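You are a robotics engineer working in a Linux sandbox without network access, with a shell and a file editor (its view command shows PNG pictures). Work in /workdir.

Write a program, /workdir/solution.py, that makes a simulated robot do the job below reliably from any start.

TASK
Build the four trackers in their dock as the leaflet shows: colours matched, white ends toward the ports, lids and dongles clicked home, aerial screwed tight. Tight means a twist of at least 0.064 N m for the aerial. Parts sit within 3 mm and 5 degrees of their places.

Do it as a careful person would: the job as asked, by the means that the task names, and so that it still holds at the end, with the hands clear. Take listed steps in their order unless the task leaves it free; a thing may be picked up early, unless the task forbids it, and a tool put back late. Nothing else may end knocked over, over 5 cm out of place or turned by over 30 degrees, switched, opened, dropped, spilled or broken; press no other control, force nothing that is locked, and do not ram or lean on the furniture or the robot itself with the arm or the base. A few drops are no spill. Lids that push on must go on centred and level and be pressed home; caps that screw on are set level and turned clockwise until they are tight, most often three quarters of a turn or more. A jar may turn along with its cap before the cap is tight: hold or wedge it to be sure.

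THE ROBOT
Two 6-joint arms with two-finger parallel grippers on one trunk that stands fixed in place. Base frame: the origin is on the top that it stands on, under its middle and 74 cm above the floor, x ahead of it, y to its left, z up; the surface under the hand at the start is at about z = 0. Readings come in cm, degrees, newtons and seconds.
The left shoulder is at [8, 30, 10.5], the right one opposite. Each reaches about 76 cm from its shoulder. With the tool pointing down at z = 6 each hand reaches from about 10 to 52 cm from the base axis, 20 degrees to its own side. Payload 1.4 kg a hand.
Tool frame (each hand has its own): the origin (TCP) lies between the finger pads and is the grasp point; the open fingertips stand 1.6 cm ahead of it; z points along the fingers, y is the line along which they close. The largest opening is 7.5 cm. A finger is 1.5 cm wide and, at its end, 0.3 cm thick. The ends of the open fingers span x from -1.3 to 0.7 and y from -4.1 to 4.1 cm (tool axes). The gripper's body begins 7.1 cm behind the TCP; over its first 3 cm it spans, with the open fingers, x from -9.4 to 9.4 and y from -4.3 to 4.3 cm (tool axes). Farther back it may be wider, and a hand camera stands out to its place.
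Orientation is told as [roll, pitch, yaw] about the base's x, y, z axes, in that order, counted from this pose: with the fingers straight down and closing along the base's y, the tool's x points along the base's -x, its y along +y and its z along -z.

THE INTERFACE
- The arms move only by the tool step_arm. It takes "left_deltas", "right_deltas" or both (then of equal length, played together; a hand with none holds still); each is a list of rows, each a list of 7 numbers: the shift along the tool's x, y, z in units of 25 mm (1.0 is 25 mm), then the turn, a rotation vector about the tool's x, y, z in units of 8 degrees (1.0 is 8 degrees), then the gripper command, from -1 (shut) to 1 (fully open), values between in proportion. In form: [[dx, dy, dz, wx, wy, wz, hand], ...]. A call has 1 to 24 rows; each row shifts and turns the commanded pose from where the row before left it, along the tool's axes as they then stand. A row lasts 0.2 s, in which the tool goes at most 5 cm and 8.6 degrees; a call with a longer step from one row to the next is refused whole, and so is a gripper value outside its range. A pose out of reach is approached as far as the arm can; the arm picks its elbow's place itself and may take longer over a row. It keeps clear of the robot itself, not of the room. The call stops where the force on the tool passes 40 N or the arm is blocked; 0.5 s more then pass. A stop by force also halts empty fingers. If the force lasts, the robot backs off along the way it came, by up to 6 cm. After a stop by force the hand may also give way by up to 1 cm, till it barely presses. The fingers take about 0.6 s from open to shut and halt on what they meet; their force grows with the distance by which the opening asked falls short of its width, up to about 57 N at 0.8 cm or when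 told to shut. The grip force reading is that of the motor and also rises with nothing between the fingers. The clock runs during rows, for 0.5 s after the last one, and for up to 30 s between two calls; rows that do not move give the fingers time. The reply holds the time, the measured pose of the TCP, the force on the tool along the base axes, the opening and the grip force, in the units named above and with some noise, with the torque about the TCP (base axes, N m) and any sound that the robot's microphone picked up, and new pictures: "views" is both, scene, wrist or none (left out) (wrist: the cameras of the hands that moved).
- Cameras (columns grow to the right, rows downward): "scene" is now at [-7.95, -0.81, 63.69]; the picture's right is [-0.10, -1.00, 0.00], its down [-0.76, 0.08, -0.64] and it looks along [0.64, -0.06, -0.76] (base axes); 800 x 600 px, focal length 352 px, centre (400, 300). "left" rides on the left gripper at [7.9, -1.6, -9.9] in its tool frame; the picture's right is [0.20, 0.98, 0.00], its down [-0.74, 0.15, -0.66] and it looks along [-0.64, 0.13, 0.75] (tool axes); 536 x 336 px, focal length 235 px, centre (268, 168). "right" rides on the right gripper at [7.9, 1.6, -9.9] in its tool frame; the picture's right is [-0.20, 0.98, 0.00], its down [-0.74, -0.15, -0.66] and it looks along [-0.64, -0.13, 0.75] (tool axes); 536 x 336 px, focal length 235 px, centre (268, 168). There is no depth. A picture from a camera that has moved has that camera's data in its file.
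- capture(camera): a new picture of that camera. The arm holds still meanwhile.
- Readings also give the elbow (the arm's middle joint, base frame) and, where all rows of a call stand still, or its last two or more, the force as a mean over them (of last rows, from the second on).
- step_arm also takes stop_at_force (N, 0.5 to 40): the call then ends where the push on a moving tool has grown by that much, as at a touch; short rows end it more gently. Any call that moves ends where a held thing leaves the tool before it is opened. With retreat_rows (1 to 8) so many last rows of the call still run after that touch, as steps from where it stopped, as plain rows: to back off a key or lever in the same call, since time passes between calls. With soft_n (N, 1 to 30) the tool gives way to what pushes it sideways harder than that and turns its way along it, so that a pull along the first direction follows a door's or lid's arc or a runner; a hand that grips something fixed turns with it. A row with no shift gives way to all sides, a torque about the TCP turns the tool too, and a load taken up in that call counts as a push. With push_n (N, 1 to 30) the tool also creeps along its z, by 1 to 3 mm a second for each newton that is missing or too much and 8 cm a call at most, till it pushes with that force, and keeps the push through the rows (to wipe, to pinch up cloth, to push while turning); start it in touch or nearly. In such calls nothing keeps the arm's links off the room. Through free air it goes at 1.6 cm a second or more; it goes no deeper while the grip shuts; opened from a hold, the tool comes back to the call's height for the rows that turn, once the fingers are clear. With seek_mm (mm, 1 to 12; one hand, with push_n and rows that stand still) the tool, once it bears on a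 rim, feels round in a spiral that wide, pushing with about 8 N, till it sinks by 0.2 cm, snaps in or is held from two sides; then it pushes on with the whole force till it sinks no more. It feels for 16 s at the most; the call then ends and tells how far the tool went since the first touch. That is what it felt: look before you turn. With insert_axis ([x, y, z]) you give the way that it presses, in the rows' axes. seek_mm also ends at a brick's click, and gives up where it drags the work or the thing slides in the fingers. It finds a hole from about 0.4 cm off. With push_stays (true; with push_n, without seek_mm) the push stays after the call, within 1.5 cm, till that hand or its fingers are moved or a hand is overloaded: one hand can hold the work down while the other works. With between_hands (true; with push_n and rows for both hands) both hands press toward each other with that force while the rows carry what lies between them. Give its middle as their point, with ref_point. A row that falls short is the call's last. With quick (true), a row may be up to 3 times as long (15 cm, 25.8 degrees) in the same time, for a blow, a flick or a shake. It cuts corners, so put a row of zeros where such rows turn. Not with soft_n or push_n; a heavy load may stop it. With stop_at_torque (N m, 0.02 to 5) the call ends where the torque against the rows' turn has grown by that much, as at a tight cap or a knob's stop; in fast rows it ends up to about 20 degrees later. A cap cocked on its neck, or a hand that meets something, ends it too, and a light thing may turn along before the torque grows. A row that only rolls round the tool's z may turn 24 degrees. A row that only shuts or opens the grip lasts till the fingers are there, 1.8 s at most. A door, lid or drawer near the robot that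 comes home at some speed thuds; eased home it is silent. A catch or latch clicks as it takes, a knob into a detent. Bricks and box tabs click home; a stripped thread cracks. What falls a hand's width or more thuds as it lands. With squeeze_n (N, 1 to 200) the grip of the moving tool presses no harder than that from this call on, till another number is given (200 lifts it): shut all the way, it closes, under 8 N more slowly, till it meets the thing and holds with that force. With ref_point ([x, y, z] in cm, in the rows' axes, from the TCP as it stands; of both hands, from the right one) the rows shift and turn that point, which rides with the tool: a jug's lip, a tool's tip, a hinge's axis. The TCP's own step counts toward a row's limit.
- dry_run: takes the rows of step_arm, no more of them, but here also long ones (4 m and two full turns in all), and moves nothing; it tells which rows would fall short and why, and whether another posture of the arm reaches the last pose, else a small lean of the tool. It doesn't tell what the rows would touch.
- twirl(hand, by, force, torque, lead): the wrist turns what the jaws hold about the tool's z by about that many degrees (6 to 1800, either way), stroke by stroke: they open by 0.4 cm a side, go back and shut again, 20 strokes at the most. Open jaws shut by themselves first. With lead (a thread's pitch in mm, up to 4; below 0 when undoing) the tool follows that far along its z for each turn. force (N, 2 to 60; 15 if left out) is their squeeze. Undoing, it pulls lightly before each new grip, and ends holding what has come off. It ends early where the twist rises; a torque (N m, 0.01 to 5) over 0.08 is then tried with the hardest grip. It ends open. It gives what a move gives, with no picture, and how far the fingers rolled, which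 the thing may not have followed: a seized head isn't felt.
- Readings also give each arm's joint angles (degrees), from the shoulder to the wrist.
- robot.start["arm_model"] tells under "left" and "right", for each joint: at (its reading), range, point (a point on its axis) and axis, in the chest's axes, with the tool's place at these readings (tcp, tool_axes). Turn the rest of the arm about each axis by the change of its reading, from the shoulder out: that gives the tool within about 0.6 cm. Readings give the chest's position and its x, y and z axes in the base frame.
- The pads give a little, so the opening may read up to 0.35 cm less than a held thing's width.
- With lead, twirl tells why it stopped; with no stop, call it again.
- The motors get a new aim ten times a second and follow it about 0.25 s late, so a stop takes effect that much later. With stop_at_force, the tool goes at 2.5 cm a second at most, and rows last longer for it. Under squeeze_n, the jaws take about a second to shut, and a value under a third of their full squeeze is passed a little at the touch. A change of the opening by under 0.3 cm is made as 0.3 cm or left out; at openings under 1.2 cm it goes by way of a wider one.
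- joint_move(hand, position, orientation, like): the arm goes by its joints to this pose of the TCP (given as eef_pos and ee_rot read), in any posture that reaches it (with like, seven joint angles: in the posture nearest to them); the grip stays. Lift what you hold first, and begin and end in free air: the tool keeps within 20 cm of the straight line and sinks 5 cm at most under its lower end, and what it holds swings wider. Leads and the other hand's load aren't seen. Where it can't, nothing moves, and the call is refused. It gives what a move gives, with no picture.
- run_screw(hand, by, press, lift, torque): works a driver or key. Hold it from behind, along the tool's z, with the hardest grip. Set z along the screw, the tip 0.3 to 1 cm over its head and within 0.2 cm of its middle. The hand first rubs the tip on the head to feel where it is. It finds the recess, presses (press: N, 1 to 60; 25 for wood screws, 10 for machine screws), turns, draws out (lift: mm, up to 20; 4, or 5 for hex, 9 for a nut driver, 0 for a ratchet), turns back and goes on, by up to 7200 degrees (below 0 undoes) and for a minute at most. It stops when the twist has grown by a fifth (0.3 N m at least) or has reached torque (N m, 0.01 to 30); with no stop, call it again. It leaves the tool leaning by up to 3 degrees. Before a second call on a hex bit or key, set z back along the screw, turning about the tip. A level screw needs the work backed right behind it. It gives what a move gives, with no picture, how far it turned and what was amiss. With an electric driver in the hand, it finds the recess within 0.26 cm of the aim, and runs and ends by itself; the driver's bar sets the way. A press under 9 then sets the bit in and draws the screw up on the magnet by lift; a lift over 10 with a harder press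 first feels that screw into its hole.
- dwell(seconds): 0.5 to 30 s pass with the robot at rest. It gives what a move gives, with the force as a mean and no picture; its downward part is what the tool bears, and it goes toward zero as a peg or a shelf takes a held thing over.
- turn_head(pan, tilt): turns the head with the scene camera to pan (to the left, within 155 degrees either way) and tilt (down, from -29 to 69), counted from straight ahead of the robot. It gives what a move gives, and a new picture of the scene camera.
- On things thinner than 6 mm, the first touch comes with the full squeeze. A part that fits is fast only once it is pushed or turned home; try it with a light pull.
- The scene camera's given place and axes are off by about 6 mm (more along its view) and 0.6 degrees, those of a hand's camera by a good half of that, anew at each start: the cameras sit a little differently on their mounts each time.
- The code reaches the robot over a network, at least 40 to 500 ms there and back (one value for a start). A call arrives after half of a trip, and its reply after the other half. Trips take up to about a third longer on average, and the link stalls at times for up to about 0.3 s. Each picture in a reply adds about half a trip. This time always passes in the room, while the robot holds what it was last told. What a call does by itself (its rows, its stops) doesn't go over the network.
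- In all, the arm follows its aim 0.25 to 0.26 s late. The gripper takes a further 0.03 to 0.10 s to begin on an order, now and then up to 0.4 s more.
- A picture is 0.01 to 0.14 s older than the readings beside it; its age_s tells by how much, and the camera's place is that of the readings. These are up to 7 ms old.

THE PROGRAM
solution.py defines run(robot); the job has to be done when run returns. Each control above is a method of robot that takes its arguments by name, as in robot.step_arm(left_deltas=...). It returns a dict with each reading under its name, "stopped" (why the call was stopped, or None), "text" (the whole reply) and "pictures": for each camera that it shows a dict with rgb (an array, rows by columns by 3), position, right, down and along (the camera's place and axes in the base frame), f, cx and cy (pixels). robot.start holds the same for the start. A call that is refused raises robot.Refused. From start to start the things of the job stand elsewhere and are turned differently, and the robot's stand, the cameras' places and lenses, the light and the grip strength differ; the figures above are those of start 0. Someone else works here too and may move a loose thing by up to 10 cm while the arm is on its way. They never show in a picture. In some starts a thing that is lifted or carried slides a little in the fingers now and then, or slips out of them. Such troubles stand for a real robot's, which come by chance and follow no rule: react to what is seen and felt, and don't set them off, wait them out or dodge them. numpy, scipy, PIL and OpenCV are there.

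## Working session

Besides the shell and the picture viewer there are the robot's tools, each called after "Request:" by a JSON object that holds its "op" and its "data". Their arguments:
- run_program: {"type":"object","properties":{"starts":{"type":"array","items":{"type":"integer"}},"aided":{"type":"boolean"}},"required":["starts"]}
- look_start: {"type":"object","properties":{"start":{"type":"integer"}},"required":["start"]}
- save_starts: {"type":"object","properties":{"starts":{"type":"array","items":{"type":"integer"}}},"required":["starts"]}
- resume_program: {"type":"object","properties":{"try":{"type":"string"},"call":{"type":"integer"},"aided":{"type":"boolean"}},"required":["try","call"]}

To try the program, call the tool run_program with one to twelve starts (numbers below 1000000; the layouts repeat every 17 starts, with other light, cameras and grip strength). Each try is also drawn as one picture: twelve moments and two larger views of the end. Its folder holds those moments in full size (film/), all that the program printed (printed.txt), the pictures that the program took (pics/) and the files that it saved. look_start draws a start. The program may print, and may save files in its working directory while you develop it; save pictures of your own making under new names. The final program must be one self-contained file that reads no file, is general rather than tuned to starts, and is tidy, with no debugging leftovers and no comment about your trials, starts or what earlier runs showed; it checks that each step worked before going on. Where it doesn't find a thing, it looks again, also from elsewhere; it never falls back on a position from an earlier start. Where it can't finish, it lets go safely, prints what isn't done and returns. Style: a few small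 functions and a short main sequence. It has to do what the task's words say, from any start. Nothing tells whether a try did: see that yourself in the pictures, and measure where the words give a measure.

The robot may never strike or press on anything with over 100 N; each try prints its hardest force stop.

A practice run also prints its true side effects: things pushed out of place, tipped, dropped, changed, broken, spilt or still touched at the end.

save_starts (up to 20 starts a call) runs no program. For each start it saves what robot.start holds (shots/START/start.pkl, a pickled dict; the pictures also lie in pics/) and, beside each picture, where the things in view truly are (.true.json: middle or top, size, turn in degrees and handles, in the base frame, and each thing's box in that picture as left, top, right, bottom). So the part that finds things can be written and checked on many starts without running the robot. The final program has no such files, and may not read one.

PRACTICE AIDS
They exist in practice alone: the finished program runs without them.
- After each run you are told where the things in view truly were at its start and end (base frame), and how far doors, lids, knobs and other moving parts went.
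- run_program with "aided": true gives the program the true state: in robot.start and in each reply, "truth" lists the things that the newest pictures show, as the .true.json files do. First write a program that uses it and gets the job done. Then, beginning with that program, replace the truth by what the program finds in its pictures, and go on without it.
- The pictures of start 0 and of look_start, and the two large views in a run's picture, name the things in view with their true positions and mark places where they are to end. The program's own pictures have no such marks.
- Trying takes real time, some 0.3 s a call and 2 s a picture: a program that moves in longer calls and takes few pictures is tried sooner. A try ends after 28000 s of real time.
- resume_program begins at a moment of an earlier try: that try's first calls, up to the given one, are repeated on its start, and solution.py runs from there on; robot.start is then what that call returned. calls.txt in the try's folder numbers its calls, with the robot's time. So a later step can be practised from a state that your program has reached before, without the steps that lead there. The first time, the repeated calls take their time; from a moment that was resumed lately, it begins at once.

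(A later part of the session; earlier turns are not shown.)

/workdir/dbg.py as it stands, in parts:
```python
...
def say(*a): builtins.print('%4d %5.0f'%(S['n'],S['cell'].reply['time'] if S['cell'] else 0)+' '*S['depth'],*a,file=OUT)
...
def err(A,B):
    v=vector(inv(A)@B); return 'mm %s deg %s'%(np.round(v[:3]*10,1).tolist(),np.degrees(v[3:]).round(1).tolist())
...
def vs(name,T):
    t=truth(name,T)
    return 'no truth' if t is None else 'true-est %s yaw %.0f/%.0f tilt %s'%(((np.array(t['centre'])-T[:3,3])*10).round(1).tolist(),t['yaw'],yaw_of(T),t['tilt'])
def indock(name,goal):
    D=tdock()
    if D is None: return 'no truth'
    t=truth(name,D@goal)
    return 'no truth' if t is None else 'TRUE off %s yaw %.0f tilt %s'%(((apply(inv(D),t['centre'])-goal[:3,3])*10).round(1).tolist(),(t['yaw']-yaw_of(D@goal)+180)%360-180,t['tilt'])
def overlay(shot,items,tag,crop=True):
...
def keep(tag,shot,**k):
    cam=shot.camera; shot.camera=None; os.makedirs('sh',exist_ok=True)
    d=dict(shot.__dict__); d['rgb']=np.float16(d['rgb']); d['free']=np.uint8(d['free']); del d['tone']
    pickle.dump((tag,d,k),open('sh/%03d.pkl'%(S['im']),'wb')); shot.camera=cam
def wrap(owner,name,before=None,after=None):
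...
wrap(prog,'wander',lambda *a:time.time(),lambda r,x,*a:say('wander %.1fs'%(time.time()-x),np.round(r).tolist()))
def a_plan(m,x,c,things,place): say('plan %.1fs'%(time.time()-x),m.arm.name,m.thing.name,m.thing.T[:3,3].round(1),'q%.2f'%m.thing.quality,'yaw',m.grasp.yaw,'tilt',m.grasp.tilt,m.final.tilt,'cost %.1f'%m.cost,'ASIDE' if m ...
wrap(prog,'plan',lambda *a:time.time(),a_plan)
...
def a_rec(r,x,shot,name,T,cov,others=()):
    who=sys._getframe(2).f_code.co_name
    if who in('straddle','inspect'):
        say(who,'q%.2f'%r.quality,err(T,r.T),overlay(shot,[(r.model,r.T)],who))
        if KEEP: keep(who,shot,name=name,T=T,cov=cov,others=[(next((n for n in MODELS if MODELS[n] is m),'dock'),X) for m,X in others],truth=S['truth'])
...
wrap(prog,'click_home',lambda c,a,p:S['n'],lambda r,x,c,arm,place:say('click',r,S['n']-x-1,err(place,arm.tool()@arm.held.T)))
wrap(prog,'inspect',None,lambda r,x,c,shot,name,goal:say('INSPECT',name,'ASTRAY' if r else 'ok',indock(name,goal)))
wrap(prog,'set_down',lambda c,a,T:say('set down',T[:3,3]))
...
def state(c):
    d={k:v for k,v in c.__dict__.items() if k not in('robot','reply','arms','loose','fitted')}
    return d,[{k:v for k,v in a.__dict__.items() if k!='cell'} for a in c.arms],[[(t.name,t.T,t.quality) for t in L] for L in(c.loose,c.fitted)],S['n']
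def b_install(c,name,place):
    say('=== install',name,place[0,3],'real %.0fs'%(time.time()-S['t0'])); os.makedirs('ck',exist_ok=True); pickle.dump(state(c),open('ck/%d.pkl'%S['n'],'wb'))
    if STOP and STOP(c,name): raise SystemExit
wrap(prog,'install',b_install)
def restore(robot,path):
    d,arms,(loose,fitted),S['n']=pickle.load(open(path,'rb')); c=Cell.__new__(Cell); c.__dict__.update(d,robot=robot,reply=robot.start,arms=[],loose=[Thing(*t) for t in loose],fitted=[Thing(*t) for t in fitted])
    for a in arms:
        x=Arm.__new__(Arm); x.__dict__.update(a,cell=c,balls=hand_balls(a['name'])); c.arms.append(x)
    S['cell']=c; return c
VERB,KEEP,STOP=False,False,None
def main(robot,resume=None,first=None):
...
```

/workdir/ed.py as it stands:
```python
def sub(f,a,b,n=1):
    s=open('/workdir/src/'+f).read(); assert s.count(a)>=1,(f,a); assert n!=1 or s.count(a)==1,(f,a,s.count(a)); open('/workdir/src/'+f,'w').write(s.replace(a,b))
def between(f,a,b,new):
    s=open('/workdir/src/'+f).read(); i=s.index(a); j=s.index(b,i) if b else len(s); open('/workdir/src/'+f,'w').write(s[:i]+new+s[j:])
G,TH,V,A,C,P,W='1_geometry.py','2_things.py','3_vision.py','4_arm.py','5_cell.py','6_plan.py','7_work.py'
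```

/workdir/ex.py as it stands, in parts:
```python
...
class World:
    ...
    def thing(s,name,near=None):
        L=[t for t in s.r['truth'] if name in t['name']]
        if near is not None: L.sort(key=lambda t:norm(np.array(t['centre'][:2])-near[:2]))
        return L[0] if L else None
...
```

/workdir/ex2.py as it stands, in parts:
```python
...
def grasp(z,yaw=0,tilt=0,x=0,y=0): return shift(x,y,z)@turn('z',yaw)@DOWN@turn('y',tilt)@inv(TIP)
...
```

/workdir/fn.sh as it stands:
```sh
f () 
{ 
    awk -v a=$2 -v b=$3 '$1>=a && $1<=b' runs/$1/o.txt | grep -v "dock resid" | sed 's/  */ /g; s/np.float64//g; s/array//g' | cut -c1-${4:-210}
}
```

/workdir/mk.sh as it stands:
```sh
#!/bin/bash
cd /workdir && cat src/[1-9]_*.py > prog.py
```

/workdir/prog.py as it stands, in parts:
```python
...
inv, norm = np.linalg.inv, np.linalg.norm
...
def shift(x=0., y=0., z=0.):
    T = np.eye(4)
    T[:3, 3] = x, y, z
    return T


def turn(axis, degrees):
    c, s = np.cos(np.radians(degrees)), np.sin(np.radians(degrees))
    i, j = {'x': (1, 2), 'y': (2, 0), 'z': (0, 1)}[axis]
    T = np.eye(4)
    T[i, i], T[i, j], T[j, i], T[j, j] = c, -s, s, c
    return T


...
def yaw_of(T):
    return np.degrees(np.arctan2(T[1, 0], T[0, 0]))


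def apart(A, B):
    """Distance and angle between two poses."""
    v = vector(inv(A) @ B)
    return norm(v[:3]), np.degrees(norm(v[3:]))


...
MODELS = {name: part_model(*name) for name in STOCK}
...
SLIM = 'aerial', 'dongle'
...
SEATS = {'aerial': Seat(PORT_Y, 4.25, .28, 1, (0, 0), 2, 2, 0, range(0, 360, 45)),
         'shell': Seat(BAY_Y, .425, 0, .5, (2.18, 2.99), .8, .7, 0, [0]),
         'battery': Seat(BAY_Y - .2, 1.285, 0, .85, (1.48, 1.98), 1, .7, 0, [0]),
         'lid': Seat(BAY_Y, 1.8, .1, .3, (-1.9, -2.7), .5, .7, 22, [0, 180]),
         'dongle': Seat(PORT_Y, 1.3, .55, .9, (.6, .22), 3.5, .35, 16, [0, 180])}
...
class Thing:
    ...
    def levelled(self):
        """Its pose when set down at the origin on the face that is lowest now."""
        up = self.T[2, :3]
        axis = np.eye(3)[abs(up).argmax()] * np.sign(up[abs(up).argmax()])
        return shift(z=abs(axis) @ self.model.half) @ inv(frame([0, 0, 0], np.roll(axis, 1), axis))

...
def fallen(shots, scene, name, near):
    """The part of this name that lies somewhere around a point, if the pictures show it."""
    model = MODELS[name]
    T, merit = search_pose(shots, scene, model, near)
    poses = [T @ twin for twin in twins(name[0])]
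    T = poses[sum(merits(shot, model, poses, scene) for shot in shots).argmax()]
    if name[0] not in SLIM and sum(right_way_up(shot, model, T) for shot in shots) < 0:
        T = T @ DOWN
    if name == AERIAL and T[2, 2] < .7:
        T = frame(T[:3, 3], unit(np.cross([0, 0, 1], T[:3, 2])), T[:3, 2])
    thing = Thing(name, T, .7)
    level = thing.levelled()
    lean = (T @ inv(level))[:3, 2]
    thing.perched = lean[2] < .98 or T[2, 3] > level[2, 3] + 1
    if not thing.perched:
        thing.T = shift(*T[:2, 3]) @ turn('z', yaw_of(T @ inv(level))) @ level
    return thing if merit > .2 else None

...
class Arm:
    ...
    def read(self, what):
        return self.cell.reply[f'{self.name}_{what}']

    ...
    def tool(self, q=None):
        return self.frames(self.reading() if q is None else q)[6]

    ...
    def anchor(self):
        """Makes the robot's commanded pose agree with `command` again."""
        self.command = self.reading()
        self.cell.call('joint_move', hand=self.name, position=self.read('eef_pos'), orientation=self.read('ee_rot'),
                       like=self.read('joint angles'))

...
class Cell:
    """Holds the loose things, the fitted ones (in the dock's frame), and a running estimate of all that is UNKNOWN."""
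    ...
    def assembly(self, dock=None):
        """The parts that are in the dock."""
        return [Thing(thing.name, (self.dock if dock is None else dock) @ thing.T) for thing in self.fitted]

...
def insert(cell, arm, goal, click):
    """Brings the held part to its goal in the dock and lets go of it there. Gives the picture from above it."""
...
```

```bash
cd /workdir; cat > e3.py <<'E'
from ed import *
between(V,"    thing = Thing(name, T, .7)\n","    return thing if merit",'''    thing, standing = Thing(name, T, .7), name[0] in SLIM and T[2, 2] > .98
    level = thing.levelled()
    lying = T @ inv(level)
    thing.perched = not standing and (lying[2, 2] < .98 or T[2, 3] > level[2, 3] + .6)
    if not thing.perched:
        thing.T = shift(*T[:2, 3], lying[2, 3] * standing) @ turn('z', yaw_of(lying)) @ level
''')
s=open('dbg.py').read()
s=s.replace("""wrap(prog,'inspect',None,lambda r,x,c,shot,name,goal:say('INSPECT',name,'ASTRAY' if r else 'ok',indock(name,goal)))""",
"""def a_seated(r,x,c,shot,name,goal):
    say('INSPECT',name,'ok' if r else 'ASTRAY','agreed %.2f'%S['fit'][1],err(S['fit0'],S['fit'][0]),indock(name,goal),overlay(shot,[(MODELS[name],S['fit'][0])],'seated'))
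    if KEEP: keep('seated',shot,name=name,T=S['fit0'],fitted=[(t.name,t.T) for t in c.assembly()],dock=c.dock)
wrap(prog,'seated',None,a_seated)
def a_fm(r,x,shot,m,T,*a,**k): S['fit'],S['fit0']=r,T
wrap(prog,'fit_model',None,a_fm)
def mname(m): return next((n for n in MODELS if MODELS[n] is m),'dock')
def a_sp(r,x,*a): S['sp']=r
wrap(prog,'search_pose',None,a_sp)
def a_fallen(r,x,shots,scene,name,near):
    T=r.T if r else S['sp'][0]; ids=[]
    for s in shots:
        ids.append(overlay(s,[(MODELS[name],T)],'fallen')); keep('fallen',s,name=name,near=near,scene=[(mname(m),X) for m,X in scene],truth=S['truth'],n=S['n'])
    say('FALLEN %.1fs'%(time.time()-x),name,'merit %.2f'%S['sp'][1],'NONE' if not r else 'perched' if r.perched else 'table',T[:3,3],'up',T[2,:3],'from',(T[:2,3]-near[:2]).round(),vs(name,T),*ids)
wrap(prog,'fallen',lambda *a:time.time(),a_fallen)
SAB={'p':0,'todo':0,'rng':np.random.default_rng(1),'kinds':list(SEATS),'done':set()}
real_call=Cell.call
def sabotage(c,control,**k):
    arm=next((a for a in c.arms if a.name+'_deltas' in k and a.held),None); who={f.name for f in traceback.extract_stack()}; R=SAB['rng']
    if arm and SAB['todo'] and arm.opening==0 and who&{'travel','hover','rise'} and 'recover' not in who:
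        rows=k[arm.name+'_deltas']
        if len(rows)>3 and R.random()<(.15 if 'take' in who else .6 if 'travel' in who else .4):
            SAB['todo']-=1; n=R.integers(len(rows)//3,len(rows)-1); op=min(1,(arm.read('width')+1.5)/3.75-1)
            rows=rows[:n]+[r[:6]+[op] for r in rows[n:n+2]]; real_call(c,control,**{arm.name+'_deltas':rows}); say('SABOTAGE',arm.held.name,(arm.tool()@arm.held.T)[:3,3])
            arm.anchor(); r=real_call(c,control,**{arm.name+'_deltas':[[0]*6+[-1]]}); c.reply=dict(r,stopped='x',text='the held thing left the tool'); return c.reply
    return real_call(c,control,**k)
Cell.call=sabotage""")
s=s.replace("""    if STOP and STOP(c,name): raise SystemExit""","""    if STOP and STOP(c,name): raise SystemExit
    key=(name,place[0,3])
    if key not in SAB['done'] and name[0] in SAB['kinds']: SAB['done'].add(key); SAB['todo']=int(SAB['rng'].random()<SAB['p'])""")
s=s.replace("who in('straddle','inspect')","who=='straddle'")
s=s.replace("[[(t.name,t.T,t.quality) for t in L] for L in(c.loose,c.fitted)]","[[(t.name,t.T,t.quality,t.perched) for t in L] for L in(c.loose,c.fitted)]").replace("'loose','fitted')}","'loose','fitted','focus')}")
s=s.replace("loose=[Thing(*t) for t in loose],fitted=[Thing(*t) for t in fitted])","loose=[Thing(*t[:3]) for t in loose],fitted=[Thing(*t[:3]) for t in fitted],focus=None)\n    for t,u in zip(c.loose,loose): t.perched=len(u)>3 and u[3]")
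s=s.replace("'SLANT' if m.grasp.width>m.final.width+.01 else '',m.goal[:2,3])","'SLANT %s'%err(m.final.T,m.grasp.T) if m.aside and apart(m.final.T,m.grasp.T)[1]>.1 else '',m.goal[:2,3],'up %s->%s'%(m.thing.T[2,:3].round(1),m.goal[2,:3].round(1)) if m.aside else '')")
open('dbg.py','w').write(s)
E
python3 e3.py; ./mk.sh; cat > solution.py <<'E'
import sys, os
sys.path.insert(0, '/workdir')
import dbg
dbg.VERB, dbg.KEEP = False, True
dbg.SAB['p'] = 1
dbg.SAB['rng'] = dbg.np.random.default_rng(int(os.getcwd()[-3:]))
def run(robot):
    dbg.main(robot)
E
cp solution.py sab_solution.py; cat sm.py
python3 -c "import dbg"; rm -f o.txt
```

```text
"""summary of runs: sm.py run [pattern]"""
import sys,glob,re
pat=sys.argv[2] if len(sys.argv)>2 else r'!!|INSPECT|feel_in False|click|> (?!twirl)|tilt in hand|ASIDE|explore|END|not seen'
for d in sorted(glob.glob(f'/workdir/runs/{sys.argv[1]}*')):
    print('##',d.split('/')[-1]); last=''
    for l in open(d+'/o.txt'):
        if re.search(pat,l):
            m=re.search(r'!! \w+ (.*)',l)
            if m and m[1]==last: continue
            last=m[1] if m else ''
            print(re.sub(' +',' ',l.strip())[:200])
```

Request:
{"op": "run_program", "data": {"starts": [221,222], "aided": true}}

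```text
start 221: the program ran to its end; ended at 3921 s after 1208 calls; force stops 0; side effects: none; picture: runs/045_start221/film.png
truly, at the start (base frame, cm): charging dock middle [28.6, -16.1, 1.8], turned -172.0 degrees; red tracker shell middle [44.8, 1.7, 1.0], turned -11.0 degrees; battery middle [20.7, 28.2, 0.8], turned 116.0 degrees; yellow tracker shell middle [36.3, 0.0, 1.0], turned -15.0 degrees; battery middle [32.7, 11.1, 0.8], turned -128.0 degrees; green tracker shell middle [30.3, 28.0, 1.0], turned -135.0 degrees; battery middle [39.0, 25.7, 0.8], turned -97.0 degrees; blue tracker shell middle [39.7, 35.3, 1.0], turned 149.0 degrees; battery middle [16.1, 8.8, 0.8], turned 122.0 degrees; tracker lid middle [25.8, -30.3, 0.7], turned -66.0 degrees; red dongle middle [35.5, -36.2, 0.6], turned 174.0 degrees; yellow dongle middle [43.5, -29.7, 0.6], turned -172.0 degrees; tracker lid middle [60.3, -38.8, 0.7], turned 59.0 degrees; green dongle middle [52.0, -36.7, 0.6], turned -174.0 degrees; tracker lid middle [49.0, -54.0, 0.7], turned 9.0 degrees; blue dongle middle [49.4, -45.0, 0.6], turned 43.0 degrees
truly, at the end (base frame, cm): charging dock middle [28.6, -16.1, 1.8], turned -172.0 degrees
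47 Trying again: it has slipped from the fingers.
97 Trying again: it has slipped from the fingers.
171 Trying again: it lies the other way up.
187 Trying again: it lies the other way up.
204 Trying again: it lies the other way up.
219 Trying again: it is not under the hand.
288 Trying again: it is not under the hand.
305 Trying again: it is not under the hand.
333 Trying again: it lies the other way up.
378 Trying again: it has slipped from the fingers.
476 Trying again: it has slipped from the fingers.
524 Trying again: it has slipped from the fingers.
590 Trying again: it has slipped from the fingers.
645 Trying again: it has slipped from the fingers.
709 Trying again: it has slipped from the fingers.
779 Trying again: the fingers did not close on it.
814 Trying again: it lies the other way up.
851 Trying again: it has slipped from the fingers.
888 Trying again: it has slipped from the fingers.
942 Trying again: it has slipped from the fingers.
993 Trying again: it has slipped from the fingers.
1031 Trying again: it is not under the hand.
1103 Trying again: it is never where it was seen.
1121 Trying again: the fingers did not close on it.
1141 Trying again: the fingers did not close on it.
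1166 Trying again: the fingers did not close on it.
1183 Trying again: no arm can bring it to its place.
1188 Trying again: no arm can bring it to its place.
1193 Trying again: no arm can bring it to its place.
1198 Trying again: no arm can bring it to its place.
1203 Trying again: no arm can bring it to its place.
1208 Stopped, because no arm can bring it to its place. Not done: red lid, blue dongle, green dongle, yellow dongle, red dongle
calls 1208 fitted 12 real 2308s

start 222: the program ran to its end; ended at 3346 s after 1111 calls; force stops 0; side effects: none; picture: runs/045_start222/film.png
truly, at the start (base frame, cm): charging dock middle [22.2, -8.9, 1.8], turned 170.0 degrees; red tracker shell middle [54.4, 41.6, 1.0], turned -157.0 degrees; battery middle [34.2, 36.0, 0.8], turned -62.0 degrees; yellow tracker shell middle [19.8, 27.1, 1.0], turned -114.0 degrees; battery middle [20.9, 18.6, 0.8], turned -157.0 degrees; green tracker shell middle [12.2, 6.7, 1.0], turned 64.0 degrees; battery middle [26.2, 11.5, 0.8], turned 133.0 degrees; blue tracker shell middle [35.7, 5.6, 1.0], turned -55.0 degrees; battery middle [33.9, 27.1, 0.8], turned -3.0 degrees; tracker lid middle [44.8, -6.9, 0.7], turned 114.0 degrees; red dongle middle [45.7, -22.6, 0.6], turned 63.0 degrees; tracker lid middle [22.7, -29.9, 0.7], turned 110.0 degrees; yellow dongle middle [49.7, -34.8, 0.6], turned -80.0 degrees; tracker lid middle [43.4, -15.4, 0.7], turned -45.0 degrees; green dongle middle [47.4, -29.6, 0.6], turned -100.0 degrees; tracker lid middle [60.2, -29.1, 0.7], turned 122.0 degrees
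truly, at the end (base frame, cm): charging dock middle [22.2, -9.0, 1.8], turned 170.0 degrees; red tracker shell middle [32.9, -8.6, 3.0], turned 170.0 degrees; yellow tracker shell middle [26.0, -7.4, 3.0], turned 170.0 degrees; blue tracker shell middle [12.2, -5.0, 3.0], turned 170.0 degrees; battery middle [26.0, -7.3, 3.8], turned 170.0 degrees; tracker lid middle [30.6, 5.8, 2.3], turned 157.0 degrees; tracker lid middle [12.2, -5.0, 4.3], turned -10.0 degrees; tracker lid middle [28.2, 1.7, 2.4], turned -67.0 degrees; tracker lid middle [26.7, 5.7, 3.0], turned 85.0 degrees
56 Trying again: it lies the other way up.
83 Trying again: it has slipped from the fingers.
112 Trying again: it is not under the hand.
129 Trying again: it is not under the hand.
236 Trying again: it has slipped from the fingers.
254 Trying again: the fingers did not close on it.
308 Trying again: it has slipped from the fingers.
348 Trying again: it has slipped from the fingers.
404 Trying again: it has slipped from the fingers.
455 Trying again: it has slipped from the fingers.
496 Trying again: it has slipped from the fingers.
548 Trying again: it has slipped from the fingers.
590 Trying again: it has slipped from the fingers.
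622 Trying again: it is not to be seen in the fingers.
655 Trying again: the fingers did not close on it.
740 Trying again: it does not go in.
812 Trying again: it does not go in.
878 Trying again: it does not go in.
946 Trying again: it does not go in.
1022 Trying again: it does not go in.
1080 Trying again: it is never where it was seen.
1107 Stopped, because the fingers did not close on it. Not done: green lid, yellow lid, red lid, blue dongle, green dongle, yellow dongle, red dongle
calls 1111 fitted 10 real 1956s
```

```bash
cd /workdir; python3 sm.py 045_start221 'FALLEN|SABOT|!!|ASIDE|ASTRAY' | sed 's/np.float64//g; s/, None//; s/true-est//' | grep -v "slipped" | cut -c1-190
```

```text
## 045_start221
44 167 SABOTAGE ('aerial') [ 29.3 -20.43 9.01]
58 204 FALLEN 2.9s ('aerial') merit 0.70 table [26.93 -0.11 4.09] up [0. 0. 1.] from [-0. -0.] no truth im9 im10 im11
94 428 SABOTAGE ('shell', 'blue') [ 20.55 -13.91 5.98]
105 460 FALLEN 4.5s ('shell', 'blue') merit 1.34 perched [ 25.24 -10.7 3.41] up [-0. 0. -1.] from [5. 3.]  [1.6, 2.0, 1.9] yaw -177/3 tilt 0 im21 im22 im23
111 482 plan 0.5s left ('shell', 'blue') [ 25.2 -10.7 3.4] q0.70 yaw 270 tilt -45 -45 cost 28.8 ASIDE [29.5 3. ] up [-0. 0. -1.]->[-1. 0. 0.]
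122 514 plan 0.9s left ('shell', 'blue') [29.5 3. 2.2] q1.00 yaw 0 tilt 0 0 cost 12.2 ASIDE [27. 0.] up [-1. 0. 0.]->[-1. 0. 0.]
123 518 plan 0.7s left ('shell', 'blue') [29.4 2.8 2.1] q0.57 yaw 270 tilt 0 0 cost 8.4 ASIDE [27. 0.] up [1. 0. 0.]->[1. 0. 0.]
136 544 plan 0.9s right ('shell', 'blue') [27. 0. 2.2] q1.00 yaw 0 tilt 8 8 cost 11.7 ASIDE [27. 0.] up [1. 0. 0.]->[1. 0. 0.]
138 555 plan 0.1s left ('shell', 'blue') [26.8 0.2 2.1] q0.62 yaw 0 tilt -50 -50 cost 20.1 ASIDE [27. 0.] up [-1. 0. 0.]->[0. 0. 1.]
140 564 plan 0.0s left ('shell', 'blue') [26.8 0.2 2.1] q0.37 yaw 0 tilt -50 -50 cost 20.5 ASIDE [27. 3.] up [-1. 0. 0.]->[0. 0. 1.]
147 584 plan 0.7s left ('shell', 'blue') [27. -0.1 2.1] q0.77 yaw 90 tilt 0 0 cost 8.3 ASIDE [27. 0.] up [1. 0. 0.]->[1. 0. 0.]
158 616 plan 0.5s left ('shell', 'blue') [27. 0. 2.2] q1.00 yaw 90 tilt -8 -8 cost 9.7 ASIDE [29.5 3. ] up [1. 0. 0.]->[1. 0. 0.]
169 638 plan 0.1s left ('shell', 'blue') [29.5 3. 2.2] q1.00 yaw 0 tilt -50 -50 cost 20.7 ASIDE [29.5 3. ] up [1. 0. 0.]->[0. 0. 1.]
171 645 !! straddle it lies the other way up
179 672 FALLEN 4.5s ('shell', 'blue') merit 0.99 table [29.33 3.03 2.18] up [-1. 0. 0.] from [-0. 0.]  [1.7, -0.3, 0.2] yaw -90/0 tilt 90 im38 im39 im40
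185 694 plan 0.4s right ('shell', 'blue') [29.3 3. 2.2] q0.70 yaw 0 tilt -8 -8 cost 12.2 ASIDE [27. 0.] up [-1. -0. -0.]->[-1. 0. 0.]
187 710 !! straddle it lies the other way up
195 735 FALLEN 4.4s ('shell', 'blue') merit 0.93 table [29.29 2.8 2.18] up [-1. 0. 0.] from [-0. -0.]  [2.1, 2.0, 0.2] yaw -90/0 tilt 90 im43 im44 im45
201 756 plan 0.2s left ('shell', 'blue') [29.3 3. 2.2] q0.79 yaw 0 tilt -50 -50 cost 25.8 ASIDE [24.5 0. ] up [-1. 0. 0.]->[0. 0. 1.]
202 768 plan 0.1s left ('shell', 'blue') [29.2 2.8 2. ] q0.71 yaw 0 tilt -50 -50 cost 19.8 ASIDE [22. 0.] up [1. 0. 0.]->[0. 0. 1.]
204 772 !! straddle it lies the other way up
211 792 FALLEN 4.5s ('shell', 'blue') merit 1.08 table [29.24 2.92 2.18] up [-1. 0. 0.] from [-0. 0.]  [2.6, 0.8, 0.2] yaw -90/0 tilt 90 im49 im50 im51
217 814 plan 0.4s left ('shell', 'blue') [29.3 3. 2.2] q0.69 yaw 270 tilt 0 0 cost 9.4 ASIDE [27. 0.] up [-1. -0. 0.]->[-1. 0. 0.]
219 829 !! straddle it is not under the hand
227 852 FALLEN 5.1s ('shell', 'blue') merit 0.90 table [29.26 3.04 2.18] up [1. 0. 0.] from [0. 0.]  [2.4, -0.4, 0.2] yaw -90/0 tilt 90 im54 im55 im56
233 875 plan 0.7s left ('shell', 'blue') [29.3 3. 2.2] q0.69 yaw 180 tilt -8 -8 cost 12.1 ASIDE [27. 0.] up [-1. -0. -0.]->[-1. 0. 0.]
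244 904 plan 0.6s right ('shell', 'blue') [27. 0. 2.2] q1.00 yaw 270 tilt -8 -8 cost 11.8 ASIDE [24.5 0. ] up [-1. 0. 0.]->[-1. 0. 0.]
255 932 plan 0.1s left ('shell', 'blue') [24.5 0. 2.2] q1.00 yaw 0 tilt -50 -50 cost 25.9 ASIDE [27. 0.] up [-1. 0. 0.]->[0. 0. 1.]
257 943 plan 0.6s left ('shell', 'blue') [24.5 0. 2.2] q0.32 yaw 0 tilt -50 -50 cost 29.7 ASIDE [24.5 3. ] up [-1. 0. 0.]->[0. 0. 1.]
264 964 plan 0.4s left ('shell', 'blue') [24.2 -0.1 2.1] q0.76 yaw 180 tilt 0 0 cost 9.0 ASIDE [27. 0.] up [ 1. 0. -0.]->[1. 0. 0.]
275 993 plan 0.6s left ('shell', 'blue') [27. 0. 2.2] q1.00 yaw 270 tilt 0 0 cost 11.9 ASIDE [27. 0.] up [1. 0. 0.]->[1. 0. 0.]
286 1015 plan 0.3s left ('shell', 'blue') [27. 0. 2.2] q1.00 yaw 0 tilt -50 -50 cost 26.1 ASIDE [24.5 0. ] up [1. 0. 0.]->[0. 0. 1.]
288 1022 !! straddle it is not under the hand
297 1051 FALLEN 3.3s ('shell', 'blue') merit 0.88 table [27.13 0.03 2.18] up [1. 0. 0.] from [0. 0.]  [-1.3, -1.3, 0.2] yaw -29/0 tilt 90 im69 im70 im71
303 1072 plan 0.9s left ('shell', 'blue') [27.1 -0.2 2.2] q0.76 yaw 270 tilt 8 8 cost 12.8 ASIDE [27. 0.] up [ 1. -0. 0.]->[1. 0. 0.]
305 1087 !! straddle it is not under the hand
313 1111 FALLEN 3.2s ('shell', 'blue') merit 1.22 table [26.91 0.03 2.18] up [-1. 0. 0.] from [0. 0.]  [0.9, -1.3, 0.2] yaw -29/0 tilt 90 im74 im75 im76
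320 1135 plan 0.6s right ('shell', 'blue') [27.1 -0.2 2.2] q0.77 yaw 180 tilt -8 -8 cost 11.8 ASIDE [24.5 0. ] up [-1. 0. 0.]->[-1. 0. 0.]
330 1166 plan 0.7s left ('shell', 'blue') [24.5 0. 2.2] q1.00 yaw 0 tilt 0 0 cost 14.0 ASIDE [24.5 0. ] up [-1. 0. 0.]->[-1. 0. 0.]
333 1177 !! straddle it lies the other way up
341 1202 FALLEN 3.4s ('shell', 'blue') merit 0.97 table [24.7 -0.19 2.18] up [-1. 0. 0.] from [0. 0.]  [1.0, -4.1, 0.2] yaw 120/0 tilt 90 im81 im82 im83
347 1223 plan 0.6s left ('shell', 'blue') [24.6 -0.3 2.1] q0.55 yaw 90 tilt -8 -8 cost 13.5 ASIDE [27. 0.] up [ 1. -0. 0.]->[1. 0. 0.]
359 1257 plan 0.7s left ('shell', 'blue') [27. 0. 2.2] q1.00 yaw 180 tilt 0 0 cost 15.6 ASIDE [27. 3.] up [1. 0. 0.]->[1. 0. 0.]
370 1281 plan 0.1s left ('shell', 'blue') [27. 3. 2.2] q1.00 yaw 180 tilt 45 45 cost 20.7 ASIDE [27. 0.] up [1. 0. 0.]->[0. 0. 1.]
371 1283 plan 0.8s left ('shell', 'blue') [26.6 2.7 2. ] q0.71 yaw 0 tilt -8 -8 cost 14.4 ASIDE [24.5 0. ] up [1. 0. 0.]->[1. 0. 0.]
386 1324 FALLEN 3.8s ('shell', 'blue') merit 1.82 table [18.83 -0.26 0.93] up [ 0. 0. -1.] from [-5. -2.]  [2.7, 0.6, 0.7] yaw -155/25 tilt 180 im91 im92 im93
393 1348 plan 0.7s left ('shell', 'blue') [19.1 -0.1 0.7] q0.78 yaw 270 tilt -45 -45 cost 31.6 ASIDE [22. 0.] up [-0. -0. -1.]->[-1. 0. 0.]
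403 1380 plan 0.5s left ('shell', 'blue') [22. 0. 2.2] q1.00 yaw 180 tilt -8 -8 cost 15.3 ASIDE [27. 0.] up [-1. 0. 0.]->[-1. 0. 0.]
415 1408 plan 0.6s right ('shell', 'blue') [27. 0. 2.2] q1.00 yaw 90 tilt 8 8 cost 13.7 ASIDE [27. 0.] up [-1. 0. 0.]->[-1. 0. 0.]
417 1417 plan 0.6s left ('shell', 'blue') [27. 0.2 2.1] q0.96 yaw 180 tilt -8 -8 cost 10.1 ASIDE [27. 3.] up [ 1. -0. 0.]->[1. 0. 0.]
429 1445 plan 0.5s left ('shell', 'blue') [27. 3. 2.2] q1.00 yaw 180 tilt 0 0 cost 15.8 ASIDE [29.5 3. ] up [1. 0. 0.]->[1. 0. 0.]
440 1465 plan 0.1s left ('shell', 'blue') [29.5 3. 2.2] q1.00 yaw 180 tilt 45 45 cost 22.4 ASIDE [27. 0.] up [1. 0. 0.]->[0. 0. 1.]
473 1550 SABOTAGE ('shell', 'green') [ 24.73 -14.41 5.24]
483 1577 FALLEN 3.7s ('shell', 'green') merit 1.13 perched [ 25.05 -14.36 2.45] up [-0. 0. -1.] from [0. 0.]  [-1.5, -1.4, 5.5] yaw -172/9 tilt 0 im114 im115 im116
489 1598 plan 0.7s right ('shell', 'green') [ 25. -14.4 2.4] q0.70 yaw 0 tilt 0 0 cost 16.5 ASIDE SLANT mm [0.6, -0.4, -2.7] deg [-1.0, 0.1, -13.7] [27. 0.] up [-0. 0. -1.]->[ 0. 0. -1.]
499 1627 plan 0.8s left ('shell', 'green') [27. 0. 0.9] q1.00 yaw 270 tilt -45 -45 cost 29.9 ASIDE [17. -3.] up [ 0. 0. -1.]->[-1. 0. 0.]
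521 1692 SABOTAGE ('shell', 'yellow') [ 34.14 -11.05 6.79]
532 1721 FALLEN 4.3s ('shell', 'yellow') merit 1.81 perched [34.92 -9.78 3.59] up [0. 0. 1.] from [1. 1.]  [-0.2, -0.2, 0.1] yaw -86/-85 tilt 0 im128 im129 im130
538 1742 plan 0.2s right ('shell', 'yellow') [34.9 -9.8 3.6] q0.70 yaw 90 tilt -8 -8 cost 1.1 ASIDE [27. 0.] up [0. 0. 1.]->[0. 0. 1.]
587 1869 SABOTAGE ('battery') [ 17.84 -15.21 5.87]
598 1896 FALLEN 7.0s ('battery') merit 1.30 perched [ 17.7 -15.26 3.55] up [0. 0. 1.] from [-0. -0.]  [1.0, 0.6, 2.5] yaw -172/-171 tilt 0 im149 im150 im151
604 1920 plan 0.9s right ('battery') [ 17.7 -15.3 3.6] q0.70 yaw 270 tilt 0 0 cost 4.0 ASIDE SLANT mm [-2.9, -0.4, -1.1] deg [-1.7, 0.0, -1.6] [27. 0.] up [0. 0. 1.]->[0. 0. 1.]
642 2030 SABOTAGE ('battery') [ 24.56 -14.34 6. ]
653 2060 FALLEN 7.2s ('battery') merit 1.09 perched [ 24.79 -14.11 4.5 ] up [ 1. 0. -0.] from [0. 0.]  [0.1, -0.9, 0.0] yaw 159/9 tilt 90 im166 im167 im168
659 2084 plan 0.4s right ('battery') [ 24.8 -14.1 4.5] q0.70 yaw 270 tilt -8 -8 cost 13.4 ASIDE [27. 0.] up [ 1. 0. -0.]->[1. 0. 0.]
669 2113 plan 1.4s right ('battery') [27. 0. 1.5] q1.00 yaw 180 tilt 0 0 cost 12.0 ASIDE [29.5 0. ] up [1. 0. 0.]->[1. 0. 0.]
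680 2134 plan 0.1s left ('battery') [29.5 0. 1.5] q1.00 yaw 0 tilt -50 -50 cost 25.0 ASIDE [29.5 0. ] up [1. 0. 0.]->[0. 0. 1.]
682 2143 plan 0.1s left ('battery') [29.5 0. 1.5] q0.39 yaw 0 tilt -50 -50 cost 21.4 ASIDE [24.5 3. ] up [1. 0. 0.]->[0. 0. 1.]
696 2182 plan 0.1s left ('battery') [29.4 0.4 1.4] q0.72 yaw 0 tilt -50 -50 cost 20.9 ASIDE [27. -3.] up [ 1. 0. -0.]->[0. 0. 1.]
697 2185 plan 0.1s left ('battery') [29.4 0.4 1.4] q0.39 yaw 0 tilt -50 -50 cost 20.4 ASIDE [27. 3.] up [ 1. 0. -0.]->[0. 0. 1.]
706 2210 SABOTAGE ('battery') [37.17 1.84 10.28]
717 2241 FALLEN 5.8s ('battery') merit 0.51 table [36.83 4.95 0.79] up [0. 0. 1.] from [-0. 3.]  [3.7, -2.5, 0.2] yaw -104/-101 tilt 0 im185 im186 im187
723 2264 plan 0.1s left ('battery') [29.5 -0.1 1.5] q0.89 yaw 0 tilt -50 -50 cost 21.7 ASIDE [27. 3.] up [ 1. 0. -0.]->[0. 0. 1.]
724 2278 plan 1.2s right ('battery') [28.5 -0.3 1.3] q0.72 yaw 180 tilt 0 0 cost 9.3 ASIDE [24.5 0. ] up [-1. -0. -0.]->[-1. 0. 0.]
726 2288 plan 0.1s left ('battery') [29.5 0.1 1.3] q0.95 yaw 0 tilt -50 -50 cost 21.6 ASIDE [29.5 3. ] up [ 1. -0. 0.]->[0. 0. 1.]
728 2296 plan 0.1s left ('battery') [29.5 0.1 1.3] q0.39 yaw 0 tilt -50 -50 cost 20.4 ASIDE [27. 0.] up [ 1. -0. 0.]->[0. 0. 1.]
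779 2466 !! take the fingers did not close on it
786 2485 FALLEN 6.7s ('battery') merit 0.65 table [29.47 0.24 1.48] up [1. 0. 0.] from [-1. -0.]  [1.3, -0.4, 0.2] yaw -91/0 tilt 90 im212 im213 im214
792 2510 plan 0.1s left ('battery') [29.5 0.2 1.4] q0.90 yaw 0 tilt -50 -50 cost 21.3 ASIDE [24.5 0. ] up [ 1. 0. -0.]->[0. 0. 1.]
793 2522 plan 0.1s left ('battery') [29.5 0.2 1.4] q0.43 yaw 0 tilt -50 -50 cost 20.0 ASIDE [27. 0.] up [ 1. 0. -0.]->[0. 0. 1.]
800 2544 plan 0.4s left ('battery') [29.5 0.2 1.5] q0.90 yaw 270 tilt 0 0 cost 9.9 ASIDE [27. 0.] up [-1. 0. -0.]->[-1. 0. 0.]
811 2576 plan 0.1s right ('battery') [27. 0. 1.5] q1.00 yaw 0 tilt -50 -50 cost 21.6 ASIDE [29.5 -3. ] up [-1. 0. 0.]->[0. 0. 1.]
814 2587 !! straddle it lies the other way up
823 2615 FALLEN 7.3s ('battery') merit 0.56 table [27.05 -0.06 1.48] up [1. 0. 0.] from [0. 0.]  [0.5, -1.4, 0.2] yaw -180/0 tilt 90 im221 im222 im223
829 2640 plan 0.5s left ('battery') [27. -0.2 1.4] q0.89 yaw 90 tilt 0 0 cost 12.2 ASIDE [29.5 3. ] up [ 1. -0. 0.]->[1. 0. 0.]
840 2673 plan 0.1s left ('battery') [29.5 3. 1.5] q1.00 yaw 0 tilt -50 -50 cost 21.1 ASIDE [27. 3.] up [1. 0. 0.]->[0. 0. 1.]
841 2677 plan 1.1s left ('battery') [29.5 2.9 1.3] q0.86 yaw 270 tilt 0 0 cost 9.3 ASIDE [29.5 0. ] up [1. 0. 0.]->[1. 0. 0.]
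848 2694 SABOTAGE ('battery') [29.37 2.02 6.76]
859 2722 FALLEN 6.3s ('battery') merit 0.62 table [29.83 0.74 0.79] up [0. 0. 1.] from [ 1. -1.]  [2.7, -1.4, 0.2] yaw 30/28 tilt 0 im229 im230 im231
885 2807 SABOTAGE ('lid') [ 25.39 -30.27 2.66]
896 2836 FALLEN 5.6s ('lid') merit 1.88 table [ 25.62 -30.27 0.7 ] up [0. 0. 1.] from [ 0. -0.]  [-1.2, -0.3, -0.1] yaw -66/-65 tilt 0 im240 im241 im242
939 2967 SABOTAGE ('lid') [ 47.13 -36.31 16.38]
950 2994 FALLEN 4.2s ('lid') merit 2.11 table [ 48.52 -40.16 0.7 ] up [0. 0. 1.] from [ 1. -4.]  [-3.2, -0.4, 4.0] yaw 48/48 tilt 12 im257 im258 im259
976 3074 plan 2.9s right ('lid') [ 60.3 -38.9 0.5] q0.95 yaw 180 tilt 31 31 cost 15.7 ASIDE SLANT mm [4.9, -0.4, -0.5] deg [-1.3, 0.0, 0.3] [29.5 3. ] up [-0. 0. 1.]->[0. 0. 1.]
978 3088 plan 2.6s right ('lid') [ 60.5 -39. 0.7] q0.94 yaw 180 tilt 24 24 cost 10.5 ASIDE SLANT mm [1.9, -1.1, -1.9] deg [-4.3, 0.0, 3.6] [29.5 0. ] up [-0. 0. 1.]->[0. 0. 1.]
990 3115 SABOTAGE ('lid') [34.09 -3.92 18.68]
1001 3146 FALLEN 8.7s ('lid') merit 2.07 table [38.87 0.33 0.7 ] up [ 0. 0. -1.] from [5. 4.]  [-0.7, -1.3, -0.1] yaw 17/19 tilt 180 im271 im272 im273
1007 3169 plan 2.1s left ('lid') [38.8 0.2 0.6] q0.80 yaw 270 tilt -45 -45 cost 29.5 ASIDE [29.5 3. ] up [-0. -0. -1.]->[-1. 0. 0.]
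1018 3207 plan 2.2s left ('lid') [29.5 3. 2.2] q1.00 yaw 270 tilt 0 0 cost 10.8 ASIDE [27. 0.] up [-1. 0. 0.]->[-1. 0. 0.]
1029 3233 plan 0.1s left ('lid') [27. 0. 2.2] q1.00 yaw 0 tilt -50 -50 cost 22.0 ASIDE [27. 3.] up [-1. 0. 0.]->[0. 0. 1.]
1031 3239 !! straddle it is not under the hand
1040 3268 FALLEN 6.5s ('lid') merit 0.53 table [26.43 -1.11 2.18] up [-1. 0. 0.] from [0. 0.]  [-0.3, -1.9, 0.2] yaw -60/0 tilt 90 im280 im281 im282
1046 3290 plan 0.3s left ('lid') [26.3 -1.2 2.1] q0.96 yaw 0 tilt -50 -50 cost 23.1 ASIDE [24.5 3. ] up [-1. 0. -0.]->[0. 0. 1.]
1103 3470 !! approach it is never where it was seen
1111 3493 FALLEN 5.8s ('lid') merit 1.35 perched [14.48 59.26 2.4 ] up [-0.78 0.05 0.62] from [-13. 6.]  [103.2, -737.6, 19.0] yaw 8/-22 tilt 0 im297 im298 im299
1117 3516 plan 0.3s left ('lid') [14.5 59.3 2.4] q0.70 yaw 0 tilt -50 -50 cost 10.4 ASIDE [27. 0.] up [-0.8 0. 0.6]->[0. 0. 1.]
1121 3542 !! take the fingers did not close on it
1130 3570 FALLEN 6.2s ('lid') merit 1.65 perched [ 7.06 68.16 3.24] up [-0.08 0.72 0.69] from [-7. 9.]  [177.4, -826.6, 10.6] yaw 8/15 tilt 0 im302 im303 im304
1136 3593 plan 0.3s left ('lid') [ 7.1 68.2 3.2] q0.70 yaw 270 tilt -50 -50 cost 11.3 ASIDE [24.5 -3. ] up [-0.1 0.7 0.7]->[0. 0. 1.]
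1141 3620 !! take the fingers did not close on it
1150 3649 FALLEN 7.9s ('lid') merit 1.98 perched [ 3.7 83.3 2.76] up [0.1 0.87 0.48] from [-3. 15.]  [211.0, -978.0, 15.4] yaw 8/11 tilt 0 im307 im308 im309
1156 3673 plan 0.3s left ('lid') [ 3.7 83.3 2.8] q0.70 yaw 270 tilt -50 -50 cost 11.0 ASIDE [27. 0.] up [0.1 0.9 0.5]->[0. 0. 1.]
1166 3709 !! take the fingers did not close on it
1176 3739 FALLEN 8.5s ('lid') merit 2.82 perched [ 2.42 97.96 1.94] up [-0.9 -0.02 -0.44] from [-1. 15.]  [223.8, -1124.6, 23.6] yaw 8/-78 tilt 0 im312 im313 im314
1183 3766 !! plan no arm can bring it to its place
```

```bash
cd /workdir; python3 sm.py 045_start222 'FALLEN|!!|ASTRAY' | sed 's/np.float64//g; s/, None//; s/true-est//; s/FALLEN [0-9.]*s//; s/from \[[^]]*\]//; s/ im[0-9]* im[0-9]*$//' | grep -v "slipped" | cut -c1-150; . ./fn.sh; f 045_start221 1046 1062 150
```

```text
## 045_start222
56 279 !! straddle it lies the other way up
64 302  ('shell', 'blue') merit 1.54 table [35.7 5.58 0.93] up [ 0. 0. -1.]   [0.0, 0.2, 0.7] yaw -55/125 tilt 0 im11
93 385  ('shell', 'blue') merit 1.59 perched [20.58 -3.47 3.52] up [-0. 0. -1.]   [1.2, 0.7, 0.8] yaw -149/29 tilt 0 im17
112 446 !! straddle it is not under the hand
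121 472  ('shell', 'blue') merit 0.88 table [31.69 3.01 2.18] up [1. 0. 0.]   [2.1, -1.1, 0.2] yaw 119/0 tilt 90 im25
129 508 !! straddle it is not under the hand
137 532  ('shell', 'blue') merit 1.15 table [31.78 2.92 2.18] up [1. 0. 0.]   [1.2, -0.2, 0.2] yaw 119/0 tilt 90 im30
243 802  ('shell', 'green') merit 1.81 perched [19.38 0.99 1.62] up [-0. 0. -1.]   [3.2, -0.9, 6.8] yaw 124/-68 tilt 25 im56
254 842 !! take the fingers did not close on it
261 860  ('shell', 'green') merit 1.98 perched [19.61 1.03 2.03] up [-0. 0. -1.]   [2.9, -1.3, 2.7] yaw 123/-59 tilt 25 im61
317 1006  ('shell', 'yellow') merit 1.81 table [19.45 27.27 0.93] up [ 0. 0. -1.]   [2.5, -2.7, 0.7] yaw -116/63 tilt 0 im75
356 1111  ('shell', 'red') merit 1.70 table [46.81 7.65 0.93] up [ 0. 0. -1.]   [-0.1, 0.5, 0.7] yaw 176/-3 tilt 0 im86
413 1263  ('battery') merit 1.74 perched [19.2 -5.72 3.82] up [-0.18 -0.2 0.96]   [1.0, -2.8, 3.8] yaw 171/168 tilt 14 im106
463 1396  ('battery') merit 0.48 table [27.04 5.35 0.79] up [0. 0. 1.]   [-0.4, -4.5, 0.2] yaw -174/-174 tilt 0 im119
504 1508  ('battery') merit 1.62 perched [32.9 -8.51 4.18] up [-0.07 0.24 0.97]   [-0.0, -1.9, 1.2] yaw 170/170 tilt 15 im132
557 1637  ('lid') merit 1.86 table [ 21.98 -29.91 0.7 ] up [0. 0. 1.]   [1.2, 2.1, -0.1] yaw 107/-72 tilt 0 im145
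599 1757  ('lid') merit 1.63 perched [19.16 -5.79 3.49] up [-0.01 0.06 1. ]   [0.4, -4.1, 9.1] yaw 170/169 tilt 0 im157
622 1813 !! sight it is not to be seen in the fingers
633 1844  ('lid') merit 1.79 perched [27.55 1.65 2.4 ] up [0. 0. 1.]   [1.5, -0.5, 0.0] yaw -150/31 tilt 0 im165
655 1906 !! take the fingers did not close on it
664 1932  ('lid') merit 2.17 perched [27.45 3.39 1.31] up [-0.16 0.18 0.97]   [-0.5, -1.9, 12.9] yaw -153/-149 tilt 20 im172
740 2145 !! install it does not go in
751 2175  ('lid') merit 2.00 table [19.29 2.79 0.7 ] up [0. 0. 1.]   [1.1, 0.1, -0.1] yaw -30/150 tilt 0 im202
812 2363 !! install it does not go in
823 2392  ('lid') merit 2.53 table [34.42 6.17 0.7 ] up [0. 0. 1.]   [1.8, -1.7, -0.1] yaw -30/151 tilt 0 im230
878 2572 !! install it does not go in
889 2598  ('lid') merit 1.82 table [36.66 3.69 0.7 ] up [0. 0. 1.]   [1.4, -1.9, -0.1] yaw 150/149 tilt 0 im257
946 2774 !! install it does not go in
956 2801  ('lid') merit 2.39 table [34.9 3.46 0.7 ] up [0. 0. 1.]   [-0.0, -0.6, -0.1] yaw 90/-90 tilt 0 im284
1022 2997 !! install it does not go in
1033 3028  ('lid') merit 2.22 table [28.52 3.28 0.7 ] up [0. 0. 1.]   [-5.2, 7.2, 20.0] yaw 161/174 tilt 47 im311
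1080 3231 !! approach it is never where it was seen
1089 3258  ('lid') merit 1.24 perched [13.88 76.31 2.21] up [ 0.1 0.62 -0.78]   [128.2, -706.1, 7.9] yaw 85/-156 tilt 42 im324
1107 3337 !! take the fingers did not close on it
1046 3290 survey 6 dock mm [0.6, -0.0, 0.0] deg [0.0, 0.0, 0.3] lid:0.96 ydon:0.90 rdon:0.88 rac:0.80 gdon:0.76 bdon:0.75
1046 3290 === install ('lid', None) -3.5 real 1793s
1046 3290 plan 0.3s left ('lid', None) [26.3 -1.2 2.1] q0.96 yaw 0 tilt -50 -50 cost 23.1 ASIDE [24.5 3. ] up [-1. 0. -0.]->[0. 0. 1.]
1047 3304 notice im283 gone [] new []
1048 3307 straddle q0.39 mm [0.1, -1.9, 0.7] deg [-0.4, -0.0, -0.0] im284
1054 3314 straddle moved mm [0.1, -1.9, 0.7] deg [-0.4, -0.0, -0.0] true-est [0.3, -1.4, 1.6] yaw -60/-39 tilt 90 landed mm [0.2, 0.3, -0.1] deg [-0.0
1056 3317 took w 5.96 of 5.96 43.2
1056 3317 set down [24.5 3. 0.7]
1061 3328 plan 1.1s right ('lid', None) [24.5 3. 0.7] q1.00 yaw 360 tilt 0 0 cost 0.7 [-3.5 -2.2] 
```

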